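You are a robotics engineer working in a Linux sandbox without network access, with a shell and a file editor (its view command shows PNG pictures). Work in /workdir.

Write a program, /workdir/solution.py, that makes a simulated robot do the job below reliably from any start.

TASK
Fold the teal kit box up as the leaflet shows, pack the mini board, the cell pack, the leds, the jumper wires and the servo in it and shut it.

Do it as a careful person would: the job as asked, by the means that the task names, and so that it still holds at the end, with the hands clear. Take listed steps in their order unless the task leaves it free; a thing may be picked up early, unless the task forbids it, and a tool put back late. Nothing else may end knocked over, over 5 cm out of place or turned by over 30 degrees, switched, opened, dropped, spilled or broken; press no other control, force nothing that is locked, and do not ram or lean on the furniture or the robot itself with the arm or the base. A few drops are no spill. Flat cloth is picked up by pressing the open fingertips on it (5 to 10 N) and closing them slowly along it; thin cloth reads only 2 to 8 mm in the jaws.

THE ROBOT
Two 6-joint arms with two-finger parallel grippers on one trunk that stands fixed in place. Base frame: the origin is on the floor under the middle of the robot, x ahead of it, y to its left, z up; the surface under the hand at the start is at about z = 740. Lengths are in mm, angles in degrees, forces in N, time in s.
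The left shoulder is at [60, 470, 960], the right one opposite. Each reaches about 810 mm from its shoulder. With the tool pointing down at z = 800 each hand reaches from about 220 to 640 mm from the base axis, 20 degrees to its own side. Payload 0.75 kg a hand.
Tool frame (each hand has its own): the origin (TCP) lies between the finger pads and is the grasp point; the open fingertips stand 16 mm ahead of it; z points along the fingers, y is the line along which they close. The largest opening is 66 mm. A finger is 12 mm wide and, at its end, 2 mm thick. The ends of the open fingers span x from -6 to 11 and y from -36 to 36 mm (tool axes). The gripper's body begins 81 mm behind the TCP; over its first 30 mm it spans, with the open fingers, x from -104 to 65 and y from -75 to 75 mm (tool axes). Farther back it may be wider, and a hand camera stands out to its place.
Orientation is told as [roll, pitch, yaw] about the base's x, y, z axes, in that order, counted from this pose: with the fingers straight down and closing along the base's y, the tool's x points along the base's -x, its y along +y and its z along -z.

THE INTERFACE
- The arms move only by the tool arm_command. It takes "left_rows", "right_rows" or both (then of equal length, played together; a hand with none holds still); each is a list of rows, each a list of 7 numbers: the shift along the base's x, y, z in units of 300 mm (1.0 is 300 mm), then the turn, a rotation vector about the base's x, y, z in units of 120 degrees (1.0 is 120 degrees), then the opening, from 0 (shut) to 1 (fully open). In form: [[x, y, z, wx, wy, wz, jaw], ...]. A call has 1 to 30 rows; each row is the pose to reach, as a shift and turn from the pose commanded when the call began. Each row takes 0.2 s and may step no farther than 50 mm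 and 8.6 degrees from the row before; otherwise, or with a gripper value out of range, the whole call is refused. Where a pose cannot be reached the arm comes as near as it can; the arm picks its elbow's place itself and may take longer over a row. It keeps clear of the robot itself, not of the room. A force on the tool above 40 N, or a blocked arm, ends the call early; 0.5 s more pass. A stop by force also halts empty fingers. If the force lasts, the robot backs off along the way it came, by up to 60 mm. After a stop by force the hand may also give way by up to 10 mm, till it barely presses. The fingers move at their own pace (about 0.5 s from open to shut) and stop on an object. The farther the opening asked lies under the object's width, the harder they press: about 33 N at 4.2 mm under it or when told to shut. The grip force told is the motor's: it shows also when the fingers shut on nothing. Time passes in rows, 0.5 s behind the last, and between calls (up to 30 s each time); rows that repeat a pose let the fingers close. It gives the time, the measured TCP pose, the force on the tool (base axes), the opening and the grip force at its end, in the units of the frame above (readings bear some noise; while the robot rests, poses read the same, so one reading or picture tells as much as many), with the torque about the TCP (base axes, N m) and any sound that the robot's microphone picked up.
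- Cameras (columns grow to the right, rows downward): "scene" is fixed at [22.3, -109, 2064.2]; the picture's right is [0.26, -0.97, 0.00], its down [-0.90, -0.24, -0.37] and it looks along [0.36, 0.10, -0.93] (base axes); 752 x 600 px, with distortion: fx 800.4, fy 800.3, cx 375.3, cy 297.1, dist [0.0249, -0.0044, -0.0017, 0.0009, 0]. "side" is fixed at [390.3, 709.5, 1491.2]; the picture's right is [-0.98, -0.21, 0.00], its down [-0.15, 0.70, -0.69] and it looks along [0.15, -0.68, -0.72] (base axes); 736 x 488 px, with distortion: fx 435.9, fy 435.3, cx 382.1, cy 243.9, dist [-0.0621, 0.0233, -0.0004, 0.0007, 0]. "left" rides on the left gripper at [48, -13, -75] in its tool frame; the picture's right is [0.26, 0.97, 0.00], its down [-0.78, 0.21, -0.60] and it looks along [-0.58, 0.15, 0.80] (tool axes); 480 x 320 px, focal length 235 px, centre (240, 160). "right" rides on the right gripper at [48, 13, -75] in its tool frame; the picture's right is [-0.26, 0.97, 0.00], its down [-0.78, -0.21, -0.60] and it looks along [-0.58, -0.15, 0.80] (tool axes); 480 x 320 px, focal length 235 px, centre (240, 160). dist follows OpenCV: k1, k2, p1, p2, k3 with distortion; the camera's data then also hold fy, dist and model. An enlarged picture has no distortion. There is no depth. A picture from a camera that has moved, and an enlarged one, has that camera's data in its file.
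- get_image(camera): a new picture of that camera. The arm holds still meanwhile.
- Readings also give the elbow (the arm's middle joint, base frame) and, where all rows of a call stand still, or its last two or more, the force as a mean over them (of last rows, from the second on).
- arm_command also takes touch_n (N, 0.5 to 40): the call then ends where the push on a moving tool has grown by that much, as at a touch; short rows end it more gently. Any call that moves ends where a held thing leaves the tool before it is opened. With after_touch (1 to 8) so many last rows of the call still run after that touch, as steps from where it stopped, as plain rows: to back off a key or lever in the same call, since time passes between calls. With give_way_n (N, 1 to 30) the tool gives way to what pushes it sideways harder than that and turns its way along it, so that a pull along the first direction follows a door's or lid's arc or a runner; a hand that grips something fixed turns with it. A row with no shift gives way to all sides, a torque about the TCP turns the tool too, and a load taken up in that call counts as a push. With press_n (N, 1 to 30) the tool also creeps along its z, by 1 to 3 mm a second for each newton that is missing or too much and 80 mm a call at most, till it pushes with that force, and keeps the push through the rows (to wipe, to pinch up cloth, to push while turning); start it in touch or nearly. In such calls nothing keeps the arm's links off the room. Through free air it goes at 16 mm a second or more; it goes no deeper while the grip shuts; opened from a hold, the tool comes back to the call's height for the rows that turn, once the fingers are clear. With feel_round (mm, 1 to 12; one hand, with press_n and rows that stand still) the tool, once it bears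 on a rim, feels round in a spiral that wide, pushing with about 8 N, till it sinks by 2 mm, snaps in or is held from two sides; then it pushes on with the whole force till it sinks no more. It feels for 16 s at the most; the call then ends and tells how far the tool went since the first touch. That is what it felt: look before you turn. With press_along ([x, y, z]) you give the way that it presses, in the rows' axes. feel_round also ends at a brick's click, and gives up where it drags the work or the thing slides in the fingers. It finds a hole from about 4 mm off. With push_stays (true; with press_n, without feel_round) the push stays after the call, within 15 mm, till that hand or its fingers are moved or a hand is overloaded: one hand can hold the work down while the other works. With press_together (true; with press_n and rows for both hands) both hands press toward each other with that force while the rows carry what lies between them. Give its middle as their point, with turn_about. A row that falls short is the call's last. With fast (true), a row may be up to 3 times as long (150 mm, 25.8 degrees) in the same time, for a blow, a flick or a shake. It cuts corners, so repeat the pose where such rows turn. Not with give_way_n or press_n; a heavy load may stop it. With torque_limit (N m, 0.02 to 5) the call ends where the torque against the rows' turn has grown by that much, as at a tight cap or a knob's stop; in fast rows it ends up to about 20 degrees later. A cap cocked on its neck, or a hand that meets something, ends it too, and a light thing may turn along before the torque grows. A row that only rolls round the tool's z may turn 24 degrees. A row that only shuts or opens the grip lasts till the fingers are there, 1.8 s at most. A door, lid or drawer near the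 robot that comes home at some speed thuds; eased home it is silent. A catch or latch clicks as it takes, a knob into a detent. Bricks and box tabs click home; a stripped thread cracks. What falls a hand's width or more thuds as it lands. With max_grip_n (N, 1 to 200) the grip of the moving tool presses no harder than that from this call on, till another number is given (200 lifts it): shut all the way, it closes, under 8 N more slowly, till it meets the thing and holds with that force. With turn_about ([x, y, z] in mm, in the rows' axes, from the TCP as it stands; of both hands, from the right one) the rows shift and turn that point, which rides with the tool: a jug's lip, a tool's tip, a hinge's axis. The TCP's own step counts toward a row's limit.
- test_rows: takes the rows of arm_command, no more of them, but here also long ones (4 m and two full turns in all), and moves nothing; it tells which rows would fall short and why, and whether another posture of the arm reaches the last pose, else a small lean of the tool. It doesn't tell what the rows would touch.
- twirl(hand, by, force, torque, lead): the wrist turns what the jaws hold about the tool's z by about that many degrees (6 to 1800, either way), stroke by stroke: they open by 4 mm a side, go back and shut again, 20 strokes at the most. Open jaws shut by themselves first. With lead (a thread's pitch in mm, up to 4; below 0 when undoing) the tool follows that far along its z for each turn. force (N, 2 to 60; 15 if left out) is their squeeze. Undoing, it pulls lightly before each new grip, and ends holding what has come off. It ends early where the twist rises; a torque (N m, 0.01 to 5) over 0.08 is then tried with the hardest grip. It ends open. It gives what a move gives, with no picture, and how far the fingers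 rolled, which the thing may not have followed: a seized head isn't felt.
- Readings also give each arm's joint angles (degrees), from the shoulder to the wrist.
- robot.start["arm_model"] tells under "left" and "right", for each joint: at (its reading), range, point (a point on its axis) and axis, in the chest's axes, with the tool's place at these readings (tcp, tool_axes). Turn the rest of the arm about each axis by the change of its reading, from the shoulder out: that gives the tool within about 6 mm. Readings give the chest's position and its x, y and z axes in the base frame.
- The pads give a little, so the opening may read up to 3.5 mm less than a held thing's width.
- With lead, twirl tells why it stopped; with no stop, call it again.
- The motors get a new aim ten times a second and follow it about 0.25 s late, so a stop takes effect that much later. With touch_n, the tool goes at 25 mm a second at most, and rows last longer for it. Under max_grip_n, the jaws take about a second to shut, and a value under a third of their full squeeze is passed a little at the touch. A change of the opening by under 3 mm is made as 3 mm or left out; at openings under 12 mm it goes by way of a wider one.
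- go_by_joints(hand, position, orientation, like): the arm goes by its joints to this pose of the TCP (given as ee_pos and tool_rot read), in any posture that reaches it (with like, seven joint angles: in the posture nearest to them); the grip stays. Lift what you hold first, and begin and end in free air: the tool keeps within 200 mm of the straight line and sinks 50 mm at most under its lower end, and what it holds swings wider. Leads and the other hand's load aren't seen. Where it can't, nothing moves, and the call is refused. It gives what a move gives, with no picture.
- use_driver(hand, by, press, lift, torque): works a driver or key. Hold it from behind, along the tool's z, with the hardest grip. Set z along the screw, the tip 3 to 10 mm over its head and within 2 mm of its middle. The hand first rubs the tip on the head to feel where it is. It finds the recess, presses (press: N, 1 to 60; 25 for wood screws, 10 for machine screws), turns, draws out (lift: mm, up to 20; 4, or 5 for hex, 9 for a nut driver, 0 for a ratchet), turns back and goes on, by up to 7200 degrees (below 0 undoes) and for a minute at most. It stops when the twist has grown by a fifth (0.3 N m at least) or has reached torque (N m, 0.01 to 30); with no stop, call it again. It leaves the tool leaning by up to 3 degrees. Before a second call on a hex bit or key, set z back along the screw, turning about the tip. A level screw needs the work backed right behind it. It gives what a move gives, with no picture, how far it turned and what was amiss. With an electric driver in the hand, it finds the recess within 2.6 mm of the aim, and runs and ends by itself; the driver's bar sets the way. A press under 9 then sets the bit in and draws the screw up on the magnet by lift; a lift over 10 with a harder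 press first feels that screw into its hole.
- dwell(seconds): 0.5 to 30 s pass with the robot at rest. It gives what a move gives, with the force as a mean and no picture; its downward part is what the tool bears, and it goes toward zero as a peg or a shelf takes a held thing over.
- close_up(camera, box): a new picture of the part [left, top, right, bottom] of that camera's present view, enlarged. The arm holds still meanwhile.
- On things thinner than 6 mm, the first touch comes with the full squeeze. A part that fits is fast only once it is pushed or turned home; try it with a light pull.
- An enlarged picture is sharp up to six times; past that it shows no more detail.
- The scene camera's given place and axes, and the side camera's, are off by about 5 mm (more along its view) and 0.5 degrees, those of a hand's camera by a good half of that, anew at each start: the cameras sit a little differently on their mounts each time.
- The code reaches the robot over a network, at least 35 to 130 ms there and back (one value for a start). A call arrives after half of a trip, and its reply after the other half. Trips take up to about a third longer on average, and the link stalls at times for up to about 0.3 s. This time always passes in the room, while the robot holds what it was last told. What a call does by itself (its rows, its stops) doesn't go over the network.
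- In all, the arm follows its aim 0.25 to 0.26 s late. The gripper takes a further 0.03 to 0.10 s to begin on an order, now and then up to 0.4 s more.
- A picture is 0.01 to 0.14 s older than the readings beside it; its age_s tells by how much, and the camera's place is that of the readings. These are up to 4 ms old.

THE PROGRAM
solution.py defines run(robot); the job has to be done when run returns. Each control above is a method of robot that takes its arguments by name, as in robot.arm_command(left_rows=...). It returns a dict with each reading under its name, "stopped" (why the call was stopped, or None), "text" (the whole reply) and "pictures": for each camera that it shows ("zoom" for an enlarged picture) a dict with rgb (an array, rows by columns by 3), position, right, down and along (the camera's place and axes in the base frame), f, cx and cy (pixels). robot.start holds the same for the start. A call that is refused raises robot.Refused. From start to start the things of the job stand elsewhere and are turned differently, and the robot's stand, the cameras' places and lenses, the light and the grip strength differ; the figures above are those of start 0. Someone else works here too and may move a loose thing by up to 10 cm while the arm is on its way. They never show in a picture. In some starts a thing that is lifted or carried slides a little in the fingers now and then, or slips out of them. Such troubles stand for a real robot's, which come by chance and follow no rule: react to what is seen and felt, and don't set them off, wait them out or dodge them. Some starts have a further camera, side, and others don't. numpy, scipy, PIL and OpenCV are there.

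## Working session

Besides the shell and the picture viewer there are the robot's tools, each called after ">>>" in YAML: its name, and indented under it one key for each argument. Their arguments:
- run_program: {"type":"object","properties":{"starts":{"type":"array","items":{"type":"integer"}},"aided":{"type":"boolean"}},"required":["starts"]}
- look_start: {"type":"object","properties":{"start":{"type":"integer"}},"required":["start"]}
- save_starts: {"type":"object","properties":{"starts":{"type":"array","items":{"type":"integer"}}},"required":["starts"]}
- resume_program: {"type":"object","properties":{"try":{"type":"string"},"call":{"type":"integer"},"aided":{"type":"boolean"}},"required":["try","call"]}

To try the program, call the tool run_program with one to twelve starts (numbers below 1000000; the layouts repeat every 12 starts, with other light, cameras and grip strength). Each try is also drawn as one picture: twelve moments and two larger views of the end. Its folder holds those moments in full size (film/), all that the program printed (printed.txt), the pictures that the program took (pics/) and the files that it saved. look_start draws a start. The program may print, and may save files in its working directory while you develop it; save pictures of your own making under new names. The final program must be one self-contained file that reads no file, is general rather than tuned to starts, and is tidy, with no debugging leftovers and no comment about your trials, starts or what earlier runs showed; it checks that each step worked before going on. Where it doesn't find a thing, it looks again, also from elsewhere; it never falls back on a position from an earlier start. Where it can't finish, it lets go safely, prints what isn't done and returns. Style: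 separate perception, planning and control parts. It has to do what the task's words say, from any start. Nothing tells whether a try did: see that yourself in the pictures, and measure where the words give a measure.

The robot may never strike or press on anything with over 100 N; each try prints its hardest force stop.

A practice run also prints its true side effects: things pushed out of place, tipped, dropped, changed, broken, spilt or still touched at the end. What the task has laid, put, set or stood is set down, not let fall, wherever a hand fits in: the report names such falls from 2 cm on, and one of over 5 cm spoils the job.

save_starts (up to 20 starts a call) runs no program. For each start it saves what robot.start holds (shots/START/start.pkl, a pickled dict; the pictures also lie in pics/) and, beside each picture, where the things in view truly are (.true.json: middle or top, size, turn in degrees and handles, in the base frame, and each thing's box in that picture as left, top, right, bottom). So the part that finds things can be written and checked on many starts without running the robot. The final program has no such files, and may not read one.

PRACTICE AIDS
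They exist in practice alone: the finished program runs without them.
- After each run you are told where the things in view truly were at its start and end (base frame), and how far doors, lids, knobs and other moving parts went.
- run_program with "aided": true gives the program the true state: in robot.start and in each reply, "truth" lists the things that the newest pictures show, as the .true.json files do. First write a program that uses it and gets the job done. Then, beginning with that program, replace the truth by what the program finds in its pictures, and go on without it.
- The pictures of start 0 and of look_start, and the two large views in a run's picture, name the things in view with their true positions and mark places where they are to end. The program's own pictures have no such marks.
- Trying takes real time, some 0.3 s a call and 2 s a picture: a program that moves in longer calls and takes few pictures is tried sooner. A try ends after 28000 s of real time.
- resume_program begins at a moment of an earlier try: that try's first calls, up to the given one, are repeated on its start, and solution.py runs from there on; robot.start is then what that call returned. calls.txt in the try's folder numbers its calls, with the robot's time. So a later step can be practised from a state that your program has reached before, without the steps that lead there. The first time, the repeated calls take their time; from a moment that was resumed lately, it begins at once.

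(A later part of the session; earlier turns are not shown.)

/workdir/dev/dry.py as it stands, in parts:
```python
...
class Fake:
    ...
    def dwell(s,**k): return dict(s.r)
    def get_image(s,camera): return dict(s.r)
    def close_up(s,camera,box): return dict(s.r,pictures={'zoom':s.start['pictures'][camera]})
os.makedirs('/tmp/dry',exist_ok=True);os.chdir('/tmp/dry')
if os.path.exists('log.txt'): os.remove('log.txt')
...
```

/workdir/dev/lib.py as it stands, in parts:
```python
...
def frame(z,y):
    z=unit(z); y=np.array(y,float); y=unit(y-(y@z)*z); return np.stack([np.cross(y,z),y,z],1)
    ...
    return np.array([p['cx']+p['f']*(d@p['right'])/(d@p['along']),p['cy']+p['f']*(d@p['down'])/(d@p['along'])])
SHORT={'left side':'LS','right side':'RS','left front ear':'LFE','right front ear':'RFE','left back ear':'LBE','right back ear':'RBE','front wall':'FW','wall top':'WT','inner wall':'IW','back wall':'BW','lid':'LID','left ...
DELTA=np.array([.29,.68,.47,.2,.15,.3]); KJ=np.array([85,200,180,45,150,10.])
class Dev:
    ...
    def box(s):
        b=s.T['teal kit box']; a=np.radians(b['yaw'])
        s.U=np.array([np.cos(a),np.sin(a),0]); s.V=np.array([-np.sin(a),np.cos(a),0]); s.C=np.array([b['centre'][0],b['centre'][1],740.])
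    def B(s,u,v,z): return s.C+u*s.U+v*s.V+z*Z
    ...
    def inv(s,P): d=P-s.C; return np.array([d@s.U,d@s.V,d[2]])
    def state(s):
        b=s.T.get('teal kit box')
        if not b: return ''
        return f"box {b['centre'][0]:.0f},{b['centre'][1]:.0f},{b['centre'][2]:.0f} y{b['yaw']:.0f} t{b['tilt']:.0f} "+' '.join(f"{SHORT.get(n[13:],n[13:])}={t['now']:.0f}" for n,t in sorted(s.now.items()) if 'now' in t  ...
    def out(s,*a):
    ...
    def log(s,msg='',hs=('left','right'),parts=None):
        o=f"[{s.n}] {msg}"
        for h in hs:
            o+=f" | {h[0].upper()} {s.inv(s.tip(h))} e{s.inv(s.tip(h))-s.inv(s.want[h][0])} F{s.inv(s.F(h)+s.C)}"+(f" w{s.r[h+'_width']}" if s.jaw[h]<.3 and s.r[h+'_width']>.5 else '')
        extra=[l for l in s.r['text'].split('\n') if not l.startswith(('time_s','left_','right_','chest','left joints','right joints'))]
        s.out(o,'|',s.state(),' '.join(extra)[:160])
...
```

```bash
cd /workdir
mkdir -p src; cat > src/a_base.py <<'E'
import numpy as np
import cv2
from scipy.spatial.transform import Rotation

# ======================================================================== geometry helpers

TABLE = 740.0
X, Y, Z = np.eye(3)
DOWN = np.diag([-1.0, 1.0, -1.0])
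HANDS = ("left", "right")


class Trouble(Exception):
    """A step could not be done."""


def unit(v):
    v = np.asarray(v, float)
    return v / np.linalg.norm(v)


def turn(rotvec):
    """Rotation matrix of a rotation vector in degrees."""
    return cv2.Rodrigues(np.radians(np.asarray(rotvec, float)))[0]


def rotvec(R):
    return Rotation.from_matrix(R).as_rotvec(degrees=True)


def cos(a):
    return np.cos(np.radians(a))


def sin(a):
    return np.sin(np.radians(a))


def about_y(a):
    c, s = cos(a), sin(a)
    return np.array([[c, 0, s], [0, 1, 0], [-s, 0, c]])


def about_z(a):
    c, s = cos(a), sin(a)
    return np.array([[c, -s, 0], [s, c, 0], [0, 0, 1]])


def wrap(a, period=360.0):
    return (a + period / 2) % period - period / 2


def tool_axes(along, closing):
    """Tool orientation with the fingers along one direction, closing nearest to another."""
    z = unit(along)
    y = unit(np.asarray(closing, float) - np.dot(closing, z) * z)
    return np.stack([np.cross(y, z), y, z], 1)


def from_rpy(angles):
    return Rotation.from_euler("xyz", angles, degrees=True).as_matrix() @ DOWN


def to_rpy(R):
    return Rotation.from_matrix(R @ DOWN).as_euler("xyz", degrees=True)


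class Frame:
    """A level frame on the table, given by x, y and a turn about the vertical."""

    def __init__(self, x, y, yaw):
        self.origin = np.array([x, y, TABLE], float)
        self.yaw = float(yaw)
        self.R = about_z(yaw)

    def at(self, *p):
        return self.origin + self.dir(*p)

    def dir(self, *d):
        return np.asarray(d[0] if len(d) == 1 else d, float) @ self.R.T

    def local(self, p):
        return (np.asarray(p, float) - self.origin) @ self.R

    def moved(self, du, dv, dyaw=0.0):
        return Frame(*self.at(du, dv, 0)[:2], self.yaw + dyaw)


# ======================================================================== arm kinematics

UPPER_ARM, FOREARM, HAND_LENGTH, ELBOW_BEND = 305.94, 300.0, 200.0, 11.31
TIP = 16.0
OPENING = 66.0
JOINT_MIN = np.array([-175, -104, 2, -175, -105, -175.0])
JOINT_MAX = np.array([175, 70, 178, 175, 126, 175.0])


class Chain:
    """The arm as its motors read it: joint angles to the TCP and back."""

    def __init__(self, hand):
        self.sign = -1 if hand == "left" else 1
        self.shoulder = np.array([60.0, -470.0 * self.sign, 960.0])

    def links(self, q):
        """Elbow, wrist, tool orientation and the six joint axes."""
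        waist = about_z(self.sign * q[0])
        elbow = self.shoulder + UPPER_ARM * (waist @ about_y(q[1] + ELBOW_BEND))[:, 2]
        fore = waist @ about_y(q[1] + q[2])
        rolled = fore @ about_z(self.sign * q[3])
        R = rolled @ about_y(q[4]) @ about_z(self.sign * q[5])
        axes = np.array([self.sign * Z, waist[:, 1], waist[:, 1], self.sign * fore[:, 2],
                         rolled[:, 1], self.sign * R[:, 2]])
        return elbow, elbow + FOREARM * fore[:, 2], R, axes

    def forward(self, q):
        _, wrist, R, _ = self.links(q)
        return wrist + HAND_LENGTH * R[:, 2], R

    def inverse(self, p, R, near=None):
        """Joint angles for a TCP pose, and the reach to spare (mm)."""
        d = p - HAND_LENGTH * R[:, 2] - self.shoulder
        spare = UPPER_ARM + FOREARM - np.linalg.norm(d)
        r = UPPER_ARM + FOREARM - max(spare, 1e-3)
        waist = np.degrees(np.arctan2(d[1], d[0]))
        line = np.degrees(np.arctan2(np.hypot(d[0], d[1]), d[2]))
        upper = line - np.degrees(np.arccos((UPPER_ARM ** 2 + r * r - FOREARM ** 2) / (2 * UPPER_ARM * r)))
        fore = line + np.degrees(np.arccos((FOREARM ** 2 + r * r - UPPER_ARM ** 2) / (2 * FOREARM * r)))
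        M = (about_z(waist) @ about_y(fore)).T @ R
        pitch = np.degrees(np.arccos(np.clip(M[2, 2], -1, 1)))
        rolls = np.degrees([np.arctan2(M[1, 2], M[0, 2]), np.arctan2(M[2, 1], -M[2, 0])])
        shoulder = upper - ELBOW_BEND
        options = []
        for flip in ((0,) if near is None else (0, 180)):
            a, b = self.sign * (rolls + flip)
            q = np.array([self.sign * waist, shoulder, fore - shoulder, a, -pitch if flip else pitch, b])
            if near is not None:
                q[[3, 5]] = near[[3, 5]] + wrap(q[[3, 5]] - near[[3, 5]])
            options.append(q)
        return min(options, key=lambda q: 0 if near is None else np.abs(q - near).sum()), spare

    def statics(self, q):
        """Jacobian of the fingertips (m per rad) and the levers of the links' weights."""
        elbow, wrist, R, axes = self.links(q)
        tip = wrist + (HAND_LENGTH + TIP) * R[:, 2]
        pivots = np.array([self.shoulder, self.shoulder, elbow, wrist, wrist, wrist])
        out = about_z(self.sign * q[0])[:, 0]
        levers = np.array([elbow - self.shoulder, wrist - elbow, HAND_LENGTH * R[:, 2]]) @ out / 300
        return np.cross(axes, tip - pivots).T / 1000, levers


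class ArmModel:
    """Where the hand and its camera truly are for given joint readings.

    The errors are joint offsets (6), the shoulder's place (6), the camera's mount (6) and flex (2).
    """

    SPREAD = np.array([2.0] * 6 + [10, 10, 5, 0.5, 0.5, 1] + [3, 3, 4, 0.4, 0.4, 0.4] + [0.5, 0.5])

    def __init__(self, hand):
        self.chain = Chain(hand)
        self.errors = np.zeros(len(self.SPREAD))

    def _offsets(self, q, e):
        lever = self.chain.statics(q)[1]
        return e[:6] + [0, e[18] * (lever @ [1, 0.6, 0.2]), e[19] * (lever @ [0, 1, 0.35]), 0, 0, 0]

    def tcp(self, q, errors=None):
        e = self.errors if errors is None else errors
        p, R = self.chain.forward(q + self._offsets(q, e))
        base = turn(e[9:12])
        return self.chain.shoulder + e[6:9] + base @ (p - self.chain.shoulder), base @ R

    def tip(self, q):
        p, R = self.tcp(q)
        return p + TIP * R[:, 2], R

    def camera(self, q, mount, errors=None):
        """Place and axes of the hand's camera; mount is its given place and axes in the tool frame."""
        e = self.errors if errors is None else errors
        p, R = self.tcp(q, e)
        return p + R @ (mount[0] + e[12:15]), R @ turn(e[15:18]) @ mount[1]

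    def joints(self, tip, R, near=None):
        """Joint readings that put the fingertips at a true pose, and the reach to spare."""
        e, base = self.errors, turn(self.errors[9:12])
        p = self.chain.shoulder + base.T @ (tip - TIP * R[:, 2] - self.chain.shoulder - e[6:9])
        q, spare = self.chain.inverse(p, base.T @ R, None if near is None else near + e[:6])
        return q - self._offsets(q - e[:6], e), spare


def joint_margin(q):
    return min((q - JOINT_MIN).min(), (JOINT_MAX - q).min())

E
cat > src/c_control.py <<'E'

# ======================================================================== control

DEAD_BAND = np.array([0.29, 0.68, 0.47, 0.2, 0.15, 0.3])      # joint friction, degrees
STIFFNESS = np.array([85, 200, 180, 45, 150, 10.0])           # N m per radian
SAG = np.array([[0, 0, 0], [1.0, 0.3, 0.5], [0, 0.3, 0.9], [0, 0, 0], [0, 0, 0], [0, 0, 0]])
ROW_TIME = 0.2


class Aim:
    """A way point: fingertips' middle, tool axes, opening (mm) and the force to exert (N).

    What is left out stays as it was.
    """

    def __init__(self, tip=None, R=None, jaw=None, force=None):
        self.tip = None if tip is None else np.asarray(tip, float)
        self.R = R
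        self.jaw = jaw
        self.force = None if force is None else np.zeros(3) + force

    def after(self, last):
        return Aim(*(getattr(last, k) if getattr(self, k) is None else getattr(self, k)
                     for k in ("tip", "R", "jaw", "force")))

    def toward(self, other, share):
        return Aim(self.tip + share * (other.tip - self.tip),
                   turn(share * rotvec(other.R @ self.R.T)) @ self.R,
                   self.jaw + share * (other.jaw - self.jaw),
                   self.force + share * (other.force - self.force))


class Arm:
    """One arm: its latest readings, what is wanted of it and what it was last told."""

    def __init__(self, name, reading):
        self.name = name
        self.model = ArmModel(name)
        self.read(reading)
        self.trim = np.zeros(6)
        self.drag = np.zeros(6)
        self.told = self.model.chain.forward(self.q)
        self.aim = Aim(jaw=OPENING, force=0)
        self.adopt()

    def read(self, reading):
        rough = np.delete(reading[self.name + "_joint angles"], 2)
        self.q = rough
        self.width = reading[self.name + "_width"]
        self.force = np.array(reading[self.name + "_ft_force"])
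        self.read_pose = np.array(reading[self.name + "_ee_pos"]), from_rpy(reading[self.name + "_tool_rot"])

    @property
    def tip(self):
        return self.model.tip(self.q)[0]

    @property
    def R(self):
        return self.model.tip(self.q)[1]

    def adopt(self):
        """Take the place where the hand has got to as the one wanted."""
        self.aim = Aim(self.tip, self.R).after(self.aim)
        self.wanted = self.q.copy()

    def can_reach(self, tip, R, spare=8.0):
        q, left = self.model.joints(tip, R)
        return left > spare and joint_margin(q) > 4 and q[4] > 6

    def setpoint(self, q, drag, force):
        """The pose to command so that the soft joints come to q, moving against friction."""
        J, levers = self.model.chain.statics(q)
        lead = DEAD_BAND * drag - SAG @ levers + np.degrees(J.T @ force / STIFFNESS)
        return self.model.chain.forward(q + lead + self.trim)

    def rows(self, aims):
        """For each aim: the pose to command, the aim itself, its joints and their direction of travel."""
        rows, q, drag = [], self.wanted, self.drag
        for aim in aims:
            new, spare = self.model.joints(aim.tip, aim.R, q)
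            if spare < 1 or joint_margin(new) < 1:
                raise Trouble(f"the {self.name} hand cannot reach {np.round(aim.tip)}")
            drag, q = np.clip(drag + (new - q) / 0.1, -1, 1), new
            rows.append((self.setpoint(q, drag, aim.force), aim, q, drag))
        return rows


class Rig:
    """The robot's controls, in true coordinates."""

    def __init__(self, robot):
        self.robot = robot
        self.arms = {h: Arm(h, robot.start) for h in HANDS}
        self.left, self.right = self.arms["left"], self.arms["right"]
        self.reply = robot.start
        self.heard = ""

    def call(self, control, **arguments):
        self.reply = getattr(self.robot, control)(**arguments)
        if "left_ee_pos" in self.reply:
            for arm in self.arms.values():
                arm.read(self.reply)
        self.heard += self.reply.get("text", "")
        return self.reply

    def jump(self, hand, tip, R):
        """Go by the joints through free air; this also makes the commanded pose known."""
        arm = self.arms[hand]
        q, _ = arm.model.joints(np.asarray(tip, float), R)
        p, told = arm.model.chain.forward(q)
        self.call("go_by_joints", hand=hand, position=p.tolist(), orientation=to_rpy(told).tolist(),
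                  like=np.insert(q, 2, 0).tolist())
        arm.told, arm.drag, arm.trim = (p, told), np.zeros(6), np.zeros(6)
        arm.aim = Aim(force=0).after(arm.aim)
        arm.adopt()

    def move(self, speed=130.0, spin=35.0, hold=0, options=None, **paths):
        """Lead one or both hands through way points, given as left=... and right=..., in step."""
        paths = {h: p if isinstance(p, list) else [p] for h, p in paths.items()}
        fine = {h: [] for h in paths}
        last = {h: self.arms[h].aim for h in paths}
        for i in range(max(map(len, paths.values()))):
            goal = {h: p[min(i, len(p) - 1)].after(last[h]) for h, p in paths.items()}
            need = max(max(np.linalg.norm(goal[h].tip - last[h].tip) / speed,
                           np.linalg.norm(rotvec(goal[h].R @ last[h].R.T)) / spin,
                           np.linalg.norm(goal[h].force - last[h].force) / 20) for h in paths)
            n = max(1, int(np.ceil(need / ROW_TIME - 1e-6)))
            for h in paths:
                fine[h] += [last[h].toward(goal[h], k / n) for k in range(1, n + 1)]
            last = goal
        rows = self._within_limits({h: self.arms[h].rows(fine[h]) for h in paths})
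        rows = {h: r + r[-1:] * hold for h, r in rows.items()}
        count = len(next(iter(rows.values())))
        for first in range(0, count, 30):
            self._send({h: r[first:first + 30] for h, r in rows.items()}, options or {})

    def _within_limits(self, rows):
        """Split rows that step farther than the interface allows."""
        out = {h: [] for h in rows}
        before = {h: self.arms[h].told for h in rows}
        for step in zip(*rows.values()):
            shifts = {h: (r[0][0] - before[h][0], rotvec(r[0][1] @ before[h][1].T)) for h, r in zip(rows, step)}
            n = 1 + int(max(max(np.linalg.norm(d) / 47, np.linalg.norm(w) / 8.3) for d, w in shifts.values()))
            for h, row in zip(rows, step):
                (p, R), (d, w) = before[h], shifts[h]
                out[h] += [((p + d * k / n, turn(w * k / n) @ R),) + row[1:] for k in range(1, n + 1)]
                before[h] = row[0]
        return out

    def _send(self, rows, options):
        arguments = dict(options)
        for h, part in rows.items():
            p0, R0 = self.arms[h].told
            arguments[h + "_rows"] = [
                np.r_[(p - p0) / 300, rotvec(R @ R0.T) / 120, np.clip(aim.jaw / OPENING, 0, 1)].tolist()
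                for (p, R), aim, _, _ in part]
        reply = self.call("arm_command", **arguments)
        for h, part in rows.items():
            arm = self.arms[h]
            arm.told, arm.aim, arm.wanted, arm.drag = part[-1]
        if reply["stopped"] or "out of reach" in reply["text"]:
            raise Trouble(reply["stopped"] or reply["text"].split("\n")[-1])

    def shift(self, hand, by, **how):
        self.move(**{hand: Aim(self.arms[hand].aim.tip + by)}, **how)

E
cat > src/b_see.py <<'E'

# ======================================================================== the kit box

CARD = 3.0
HALF_OUTLINE = [(0, -201.5), (32, -201.5), (34, -204.5), (65, -204.5), (67, -201.5), (85.7, -201.5),
                (88.7, -139.6), (92.5, -139.6), (94, -137.5), (137, -137.5), (147.3, -119), (147.3, -78.4),
                (149.5, -78.4), (149.5, 78.4), (147.3, 78.4), (147.3, 119), (137, 137.5), (94, 137.5),
                (91.3, 139.6), (87.3, 139.6), (87.3, 146), (96, 148.5), (106, 154), (116, 165), (136.8, 201),
                (136.8, 266), (87.3, 286), (87.3, 292.5), (82, 292.5), (70.3, 342), (0, 342)]
OUTLINE = np.array(HALF_OUTLINE + [(-u, v) for u, v in HALF_OUTLINE[-2:0:-1]], float)


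def along_outline(polygon, step=6.0):
    """Points along an anticlockwise polygon, clear of its corners, with their outward normals."""
    points, normals = [], []
    for a, b in zip(polygon, np.roll(polygon, -1, 0)):
        length = np.linalg.norm(b - a)
        if length >= 9:
            for s in np.linspace(3, length - 3, max(1, int(length / step))):
                points.append(a + (b - a) * s / length)
                normals.append(np.array([b[1] - a[1], a[0] - b[0]]) / length)
    return np.array(points), np.array(normals)


# ======================================================================== perception

class View:
    """A picture with its camera."""

    def __init__(self, picture):
        self.rgb = picture["rgb"]
        self.place = np.array(picture["position"], float)
        self.axes = Rotation.from_matrix(np.array([picture[k] for k in ("right", "down", "along")]).T).as_matrix()
        self.focal = np.array([picture["f"], picture.get("fy", picture["f"])], float)
        self.centre = np.array([picture["cx"], picture["cy"]], float)
        self.dist = np.array(picture.get("dist", [0] * 5), float)
        smooth = cv2.GaussianBlur(self.rgb.astype(np.float32), (0, 0), 0.7)
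        self.teal_level = smooth @ np.float32([-2, 1, 1])
        self.teal = self.teal_level / (smooth.sum(-1) + 30)

    def depth(self, points):
        return (np.asarray(points, float) - self.place) @ self.axes[:, 2]

    def project(self, points):
        d = (np.asarray(points, float) - self.place) @ self.axes
        z = np.maximum(d[..., 2], 1e-3)
        x, y, k = d[..., 0] / z, d[..., 1] / z, self.dist
        r = np.minimum(x * x + y * y, 2.5)
        g = 1 + r * (k[0] + r * (k[1] + r * k[4]))
        return np.stack([x * g + 2 * k[2] * x * y + k[3] * (r + 2 * x * x),
                         y * g + k[2] * (r + 2 * y * y) + 2 * k[3] * x * y], -1) * self.focal + self.centre

    def on_level(self, pixels, z):
        """Where the pixels' rays meet a level plane."""
        K = np.array([[self.focal[0], 0, self.centre[0]], [0, self.focal[1], self.centre[1]], [0, 0, 1]])
        flat = cv2.undistortPoints(np.asarray(pixels, float).reshape(-1, 1, 2), K, self.dist)[:, 0]
        rays = np.c_[flat, np.ones(len(flat))] @ self.axes.T
        return self.place + rays * ((z - self.place[2]) / rays[:, 2:])


def sample(image, pixels):
    pixels = np.clip(pixels, -9999, 9999).astype(np.float32)
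    return cv2.remap(image, pixels[..., 0], pixels[..., 1], cv2.INTER_LINEAR,
                     borderMode=cv2.BORDER_CONSTANT, borderValue=(np.nan,) * 4)


def find_rim(view, points, outward, reach):
    """Search up to reach pixels to either side of each point for a step from teal to bare table.

    Gives the indices of the points found, their pixels and the search directions.
    """
    at = view.project(points)
    tangent = view.project(points + np.cross(Z, outward)) - at
    normal = np.c_[tangent[:, 1], -tangent[:, 0]] / (np.linalg.norm(tangent, axis=1)[:, None] + 1e-9)
    normal *= np.sign(((view.project(points + outward) - at) * normal).sum(1))[:, None]
    steps = np.arange(-reach - 4, reach + 4.1, 0.5)
    line = at[:, None] + normal[:, None] * steps[None, :, None]
    teal, level = sample(view.teal, line), sample(view.teal_level, line)
    score = np.nan_to_num(np.where((teal[:, :-16] > 0.2) & (teal[:, 16:] < -0.12), level[:, 6:-10] - level[:, 10:-6], 0))
    best = score.argmax(1)
    i = np.flatnonzero((score.max(1) > 15) & (best > 0) & (best < score.shape[1] - 1) & (view.depth(points) > 20))
    a, b, c = (score[i, best[i] + k] for k in (-1, 0, 1))
    offset = steps[8:-8][best[i]] + 0.25 * (a - c) / (a - 2 * b + c - 1e-6)
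    return i, at[i] + normal[i] * offset[:, None], normal[i]


def robust_fit(residuals, x, spread, scale, centre=0.0, rounds=3):
    """Gauss-Newton with outliers weighed down and a prior of the given spread about centre."""
    prior = 1 / np.asarray(spread, float) ** 2
    for _ in range(rounds):
        r = residuals(x)
        J = np.array([(residuals(x + 1e-3 * e) - r) / 1e-3 for e in np.eye(len(x))]).T
        w = 1 / (1 + (r / scale) ** 2) / max(1.0, scale) ** 2
        H = J.T @ (J * w[:, None]) + np.diag(prior)
        x = x - np.linalg.solve(H, J.T @ (w * r) + prior * (x - centre))
    return x, residuals(x), np.sqrt(np.diag(np.linalg.inv(H)))


def blank_rim(box):
    points, normals = along_outline(OUTLINE)
    return box.at(np.c_[points, np.full(len(points), CARD)]), box.dir(np.c_[normals, np.zeros(len(points))])


def calibrate_arm(model, shots, box):
    """Fit the arm's errors to hand pictures (view, joints, mount) of the flat blank; gives the inliers."""
    points, outward = blank_rim(box)

    def place(errors):
        for view, q, mount in shots:
            view.place, view.axes = model.camera(q, mount, errors)

    def residuals(errors):
        place(errors)
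        return np.concatenate([((view.project(points[i]) - pixel) * normal).sum(1)
                               for (view, _, _), (i, pixel, normal) in zip(shots, found)])

    for reach in (45, 35, 24, 14, 8, 5, 4):
        place(model.errors)
        found = [find_rim(view, points, outward, reach) for view, _, _ in shots]
        model.errors, misses, _ = robust_fit(residuals, model.errors, model.SPREAD / 2, max(0.7, reach / 6), rounds=2)
    place(model.errors)
    return int((np.abs(misses) < 1.5).sum()), np.median(np.abs(misses))

E
cat > dev/x.py <<'E'
"""experiment helpers on top of src/*"""
import glob,pickle,os,time
for _f in sorted(glob.glob('/workdir/src/[a-y]*.py')): exec(compile(open(_f).read(),_f,'exec'))
np.set_printoptions(precision=1,suppress=True,linewidth=200)
SHORT={'left side':'LS','right side':'RS','left front ear':'LFE','right front ear':'RFE','left back ear':'LBE','right back ear':'RBE','front wall':'FW','wall top':'WT','inner wall':'IW','back wall':'BW','lid':'LID','left lid wing':'LW','right lid wing':'RW','lid flap':'LF'}
def out(*a):
    with open('log.txt','a') as f: print(*a,file=f)
class XRig(Rig):
    def __init__(s,robot):
        s.T={};s.now={};s.n=0;s.views={c:View(p) for c,p in robot.start.get('pictures',{}).items()};super().__init__(robot);s.note(robot.start)
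    def note(s,r):
        s.now={t['name']:t for t in r.get('truth',[])} or s.now;s.T.update(s.now)
    def call(s,control,**k):
        s.n+=1;r=super().call(control,**k);s.note(r);return r
    def truebox(s):
        b=s.T['teal kit box'];yaw=b['yaw'];c=np.array(b['centre'])
        e=[(np.linalg.norm(np.array(t['pivot'])-c),t) for n,t in s.now.items() if n[13:] in('front wall','back wall','left side','right side')]
        A=[];W={'front wall':(0,-81.5),'back wall':(0,81.5),'left side':(-91.5,0),'right side':(91.5,0)}
        P=np.array([(0,0)]+[W[t['name'][13:]] for _,t in e],float);Q=np.array([c[:2]]+[t['pivot'][:2] for _,t in e])
        if len(P)>2:
            p,q=P-P.mean(0),Q-Q.mean(0);y2=np.degrees(np.arctan2((p[:,0]*q[:,1]-p[:,1]*q[:,0]).sum(),(p*q).sum()));yaw=np.clip(y2,yaw-.5,yaw+.5)
        o=Q.mean(0)-about_z(yaw)[:2,:2]@P.mean(0);s.box=Frame(o[0],o[1],yaw);return s.box
    def state(s):
        b=s.T.get('teal kit box')
        if not b: return ''
        d=s.box.local(b['centre'])
        return f"box {d[0]:.0f},{d[1]:.0f},{d[2]:.0f} y{b['yaw']-s.box.yaw:.0f} t{b['tilt']:.0f} "+' '.join(f"{SHORT.get(n[13:],n[13:])}={t['now']:.0f}" for n,t in sorted(s.now.items()) if 'now' in t and n.startswith('teal') and abs(t['now'])>1.5)
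    def log(s,msg='',hs='lr'):
        o=f"{s.n} {msg}";f=lambda v,k=0:','.join(f'{x:.{k}f}' for x in v)
        for h in hs:
            a=s.left if h=='l' else s.right
            o+=f" |{h.upper()} {f(s.box.local(a.tip),1)} e {f((a.tip-a.aim.tip)@s.box.R)} F {f(a.force@s.box.R)}"+(f" w{a.width}" if a.width>a.aim.jaw+1 else '')
        extra=[l for l in s.heard.replace('time_s','\ntime_s').split('\n') if l and not l.startswith(('time_s','left_','right_','chest','left joints','right joints','taken')) and 'f, cx' not in l];s.heard=''
        out(o,'|',s.state(),' '.join(extra)[:160])
    def zoom(s,cam,P,mm=200):
        v=s.views[cam];q=v.project(P);hw=mm/2*v.focal[0]/v.depth(P);H,W=v.rgb.shape[:2];hh=hw*H/W
        x=np.clip(q[0],hw,W-hw);y=np.clip(q[1],hh,H-hh)
        return s.call('close_up',camera=cam,box=[int(x-hw),int(y-hh),int(x+hw),int(y+hh)])['pictures']['zoom']
    def shot(s,h):
        v=View(s.call('get_image',camera=h)['pictures'][h]);a=s.arms[h];p,R=a.read_pose
        return v,a.q.copy(),((v.place-p)@R,R.T@v.axes)
    def park(s,h): s.jump(h,[330,430 if h=='left' else -430,1000],DOWN)
    def calib(s,key):
        box=s.truebox();f=f'/workdir/dev/cal_{key}.pkl'
        s.park('left');s.park('right')
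        if os.path.exists(f):
            for h,e in pickle.load(open(f,'rb')).items(): s.arms[h].model.errors=e;s.arms[h].adopt()
            return
        allshots={}
        for h,g in(('left',1),('right',-1)):
            a=s.arms[h];shots=[];nat=-55*g
            for u,v,z,tu,tv,roll in[(-40,90,130,0,.2,-60),(-60,60,110,.3,.6,-80),(40,60,120,.5,.3,-50),(60,20,110,.1,.9,-20),(-20,40,140,-.3,.8,0),(-80,0,120,-.2,.3,20),(0,20,130,.4,.5,50),(60,40,110,.6,.6,80),(-60,-20,110,.2,1,30),(0,0,100,0,.6,-30)]:
                for extra in np.arange(0,200,15):
                    P=box.at(u,v*g,z)+[-extra*.5,extra*g*.7,0];R=tool_axes([tu,-g*tv,-1],about_z(nat+roll*g)@Y)
                    if a.can_reach(P,R,15): break
                else: continue
                s.move(speed=200,spin=40,**{h:Aim(P,R,66)});shots.append(s.shot(h))
            t=time.time();out('cal',h,calibrate_arm(a.model,shots,box),a.model.errors,time.time()-t);a.adopt();s.park(h);allshots[h]=shots
        if os.getcwd()!='/tmp/dry':
            pickle.dump({h:a.model.errors for h,a in s.arms.items()},open(f,'wb'))
            pickle.dump((allshots and {h:[(v.rgb,q,m) for v,q,m in x] for h,x in allshots.items()},box.origin,box.yaw),open(f'/workdir/dev/shots_{key}.pkl','wb'))
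    def touch(s,h,depth,force):
        a=s.arms[h];s.shift(h,-depth*Z,speed=25);a.adopt();s.move(**{h:Aim(force=-force*Z)})
def experiment(f):
    def run(robot):
        import traceback
        try: f(XRig(robot))
        except Exception as e: out('ERR',traceback.format_exc()[-500:])
    return run
E
cat > solution.py <<'E'
import sys; sys.path.insert(0,'/workdir/dev')
from x import *
@experiment
def run(d):
    d.calib(6); B=d.truebox(); L,Rr=d.left,d.right
    RL=tool_axes(B.dir(0,-.7,-1),B.dir(1,0,0))
    d.move(left=[Aim(B.at(20,30,100),RL,0),Aim(B.at(20,30,15))]); d.log('down','l')
    d.touch('left',20,12); d.log('hold','l'); B=d.truebox()
    for name,tu,tv,jaw in[('open',.15,.0,40),('open side',.15,.45,40),('shut',.2,0,0)]:
        RR=tool_axes(B.dir(tu,tv,-1),B.dir(-1,0,0)); o=-RR[:,1]*jaw/2
        v=-30
        d.move(right=[Aim(B.at(-150,v,80),RR,jaw,0),Aim(B.at(-156,v,12)+o)]); d.log(name,'r')
        d.touch('right',16,1); d.log('touch','r')
        d.move(right=Aim(Rr.aim.tip+B.dir(5,0,0),force=B.dir(6,0,-1)),speed=20); d.log('push','r')
        d.shot('right'); Rr.adopt(); t=Rr.tip
        for k in (1,2,3,4):
            a=k*5
            d.move(right=Aim(t+B.dir(58-58*cos(a),0,58*sin(a)),force=B.dir(6*cos(a),0,1.5-6*sin(a))),speed=30); d.log(f'arc{a}','r')
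        d.shot('right')
        d.move(right=Aim(Rr.aim.tip+B.dir(-20,0,20),force=0)); d.log('free','r'); B=d.truebox()
E
python3 dev/dry.py 6; grep -A9 ERR /tmp/dry/log.txt
```

```text
dry ok
```

```bash
cd /workdir; ls; ls src dev runs; cat solution.py
```

```text
dev
pics
runs
shots
solution.py
src
start0
dev:
__pycache__
dry.py
geo.py
kin.py
last.sh
lib.py
mont.py
rect.py
vis.py
x.py

runs:
002_start4
003_start1
004_start1
005_start1
006_start1
007_start1
008_start1
009_start1
010_start6
011_start6

src:
a_base.py
b_see.py
c_control.py
import sys; sys.path.insert(0,'/workdir/dev')
from x import *
@experiment
def run(d):
    d.calib(6); B=d.truebox(); L,Rr=d.left,d.right
    RL=tool_axes(B.dir(0,-.7,-1),B.dir(1,0,0))
    d.move(left=[Aim(B.at(20,30,100),RL,0),Aim(B.at(20,30,15))]); d.log('down','l')
    d.touch('left',20,12); d.log('hold','l'); B=d.truebox()
    for name,tu,tv,jaw in[('open',.15,.0,40),('open side',.15,.45,40),('shut',.2,0,0)]:
        RR=tool_axes(B.dir(tu,tv,-1),B.dir(-1,0,0)); o=-RR[:,1]*jaw/2
        v=-30
        d.move(right=[Aim(B.at(-150,v,80),RR,jaw,0),Aim(B.at(-156,v,12)+o)]); d.log(name,'r')
        d.touch('right',16,1); d.log('touch','r')
        d.move(right=Aim(Rr.aim.tip+B.dir(5,0,0),force=B.dir(6,0,-1)),speed=20); d.log('push','r')
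        d.shot('right'); Rr.adopt(); t=Rr.tip
        for k in (1,2,3,4):
            a=k*5
            d.move(right=Aim(t+B.dir(58-58*cos(a),0,58*sin(a)),force=B.dir(6*cos(a),0,1.5-6*sin(a))),speed=30); d.log(f'arc{a}','r')
        d.shot('right')
        d.move(right=Aim(Rr.aim.tip+B.dir(-20,0,20),force=0)); d.log('free','r'); B=d.truebox()
```

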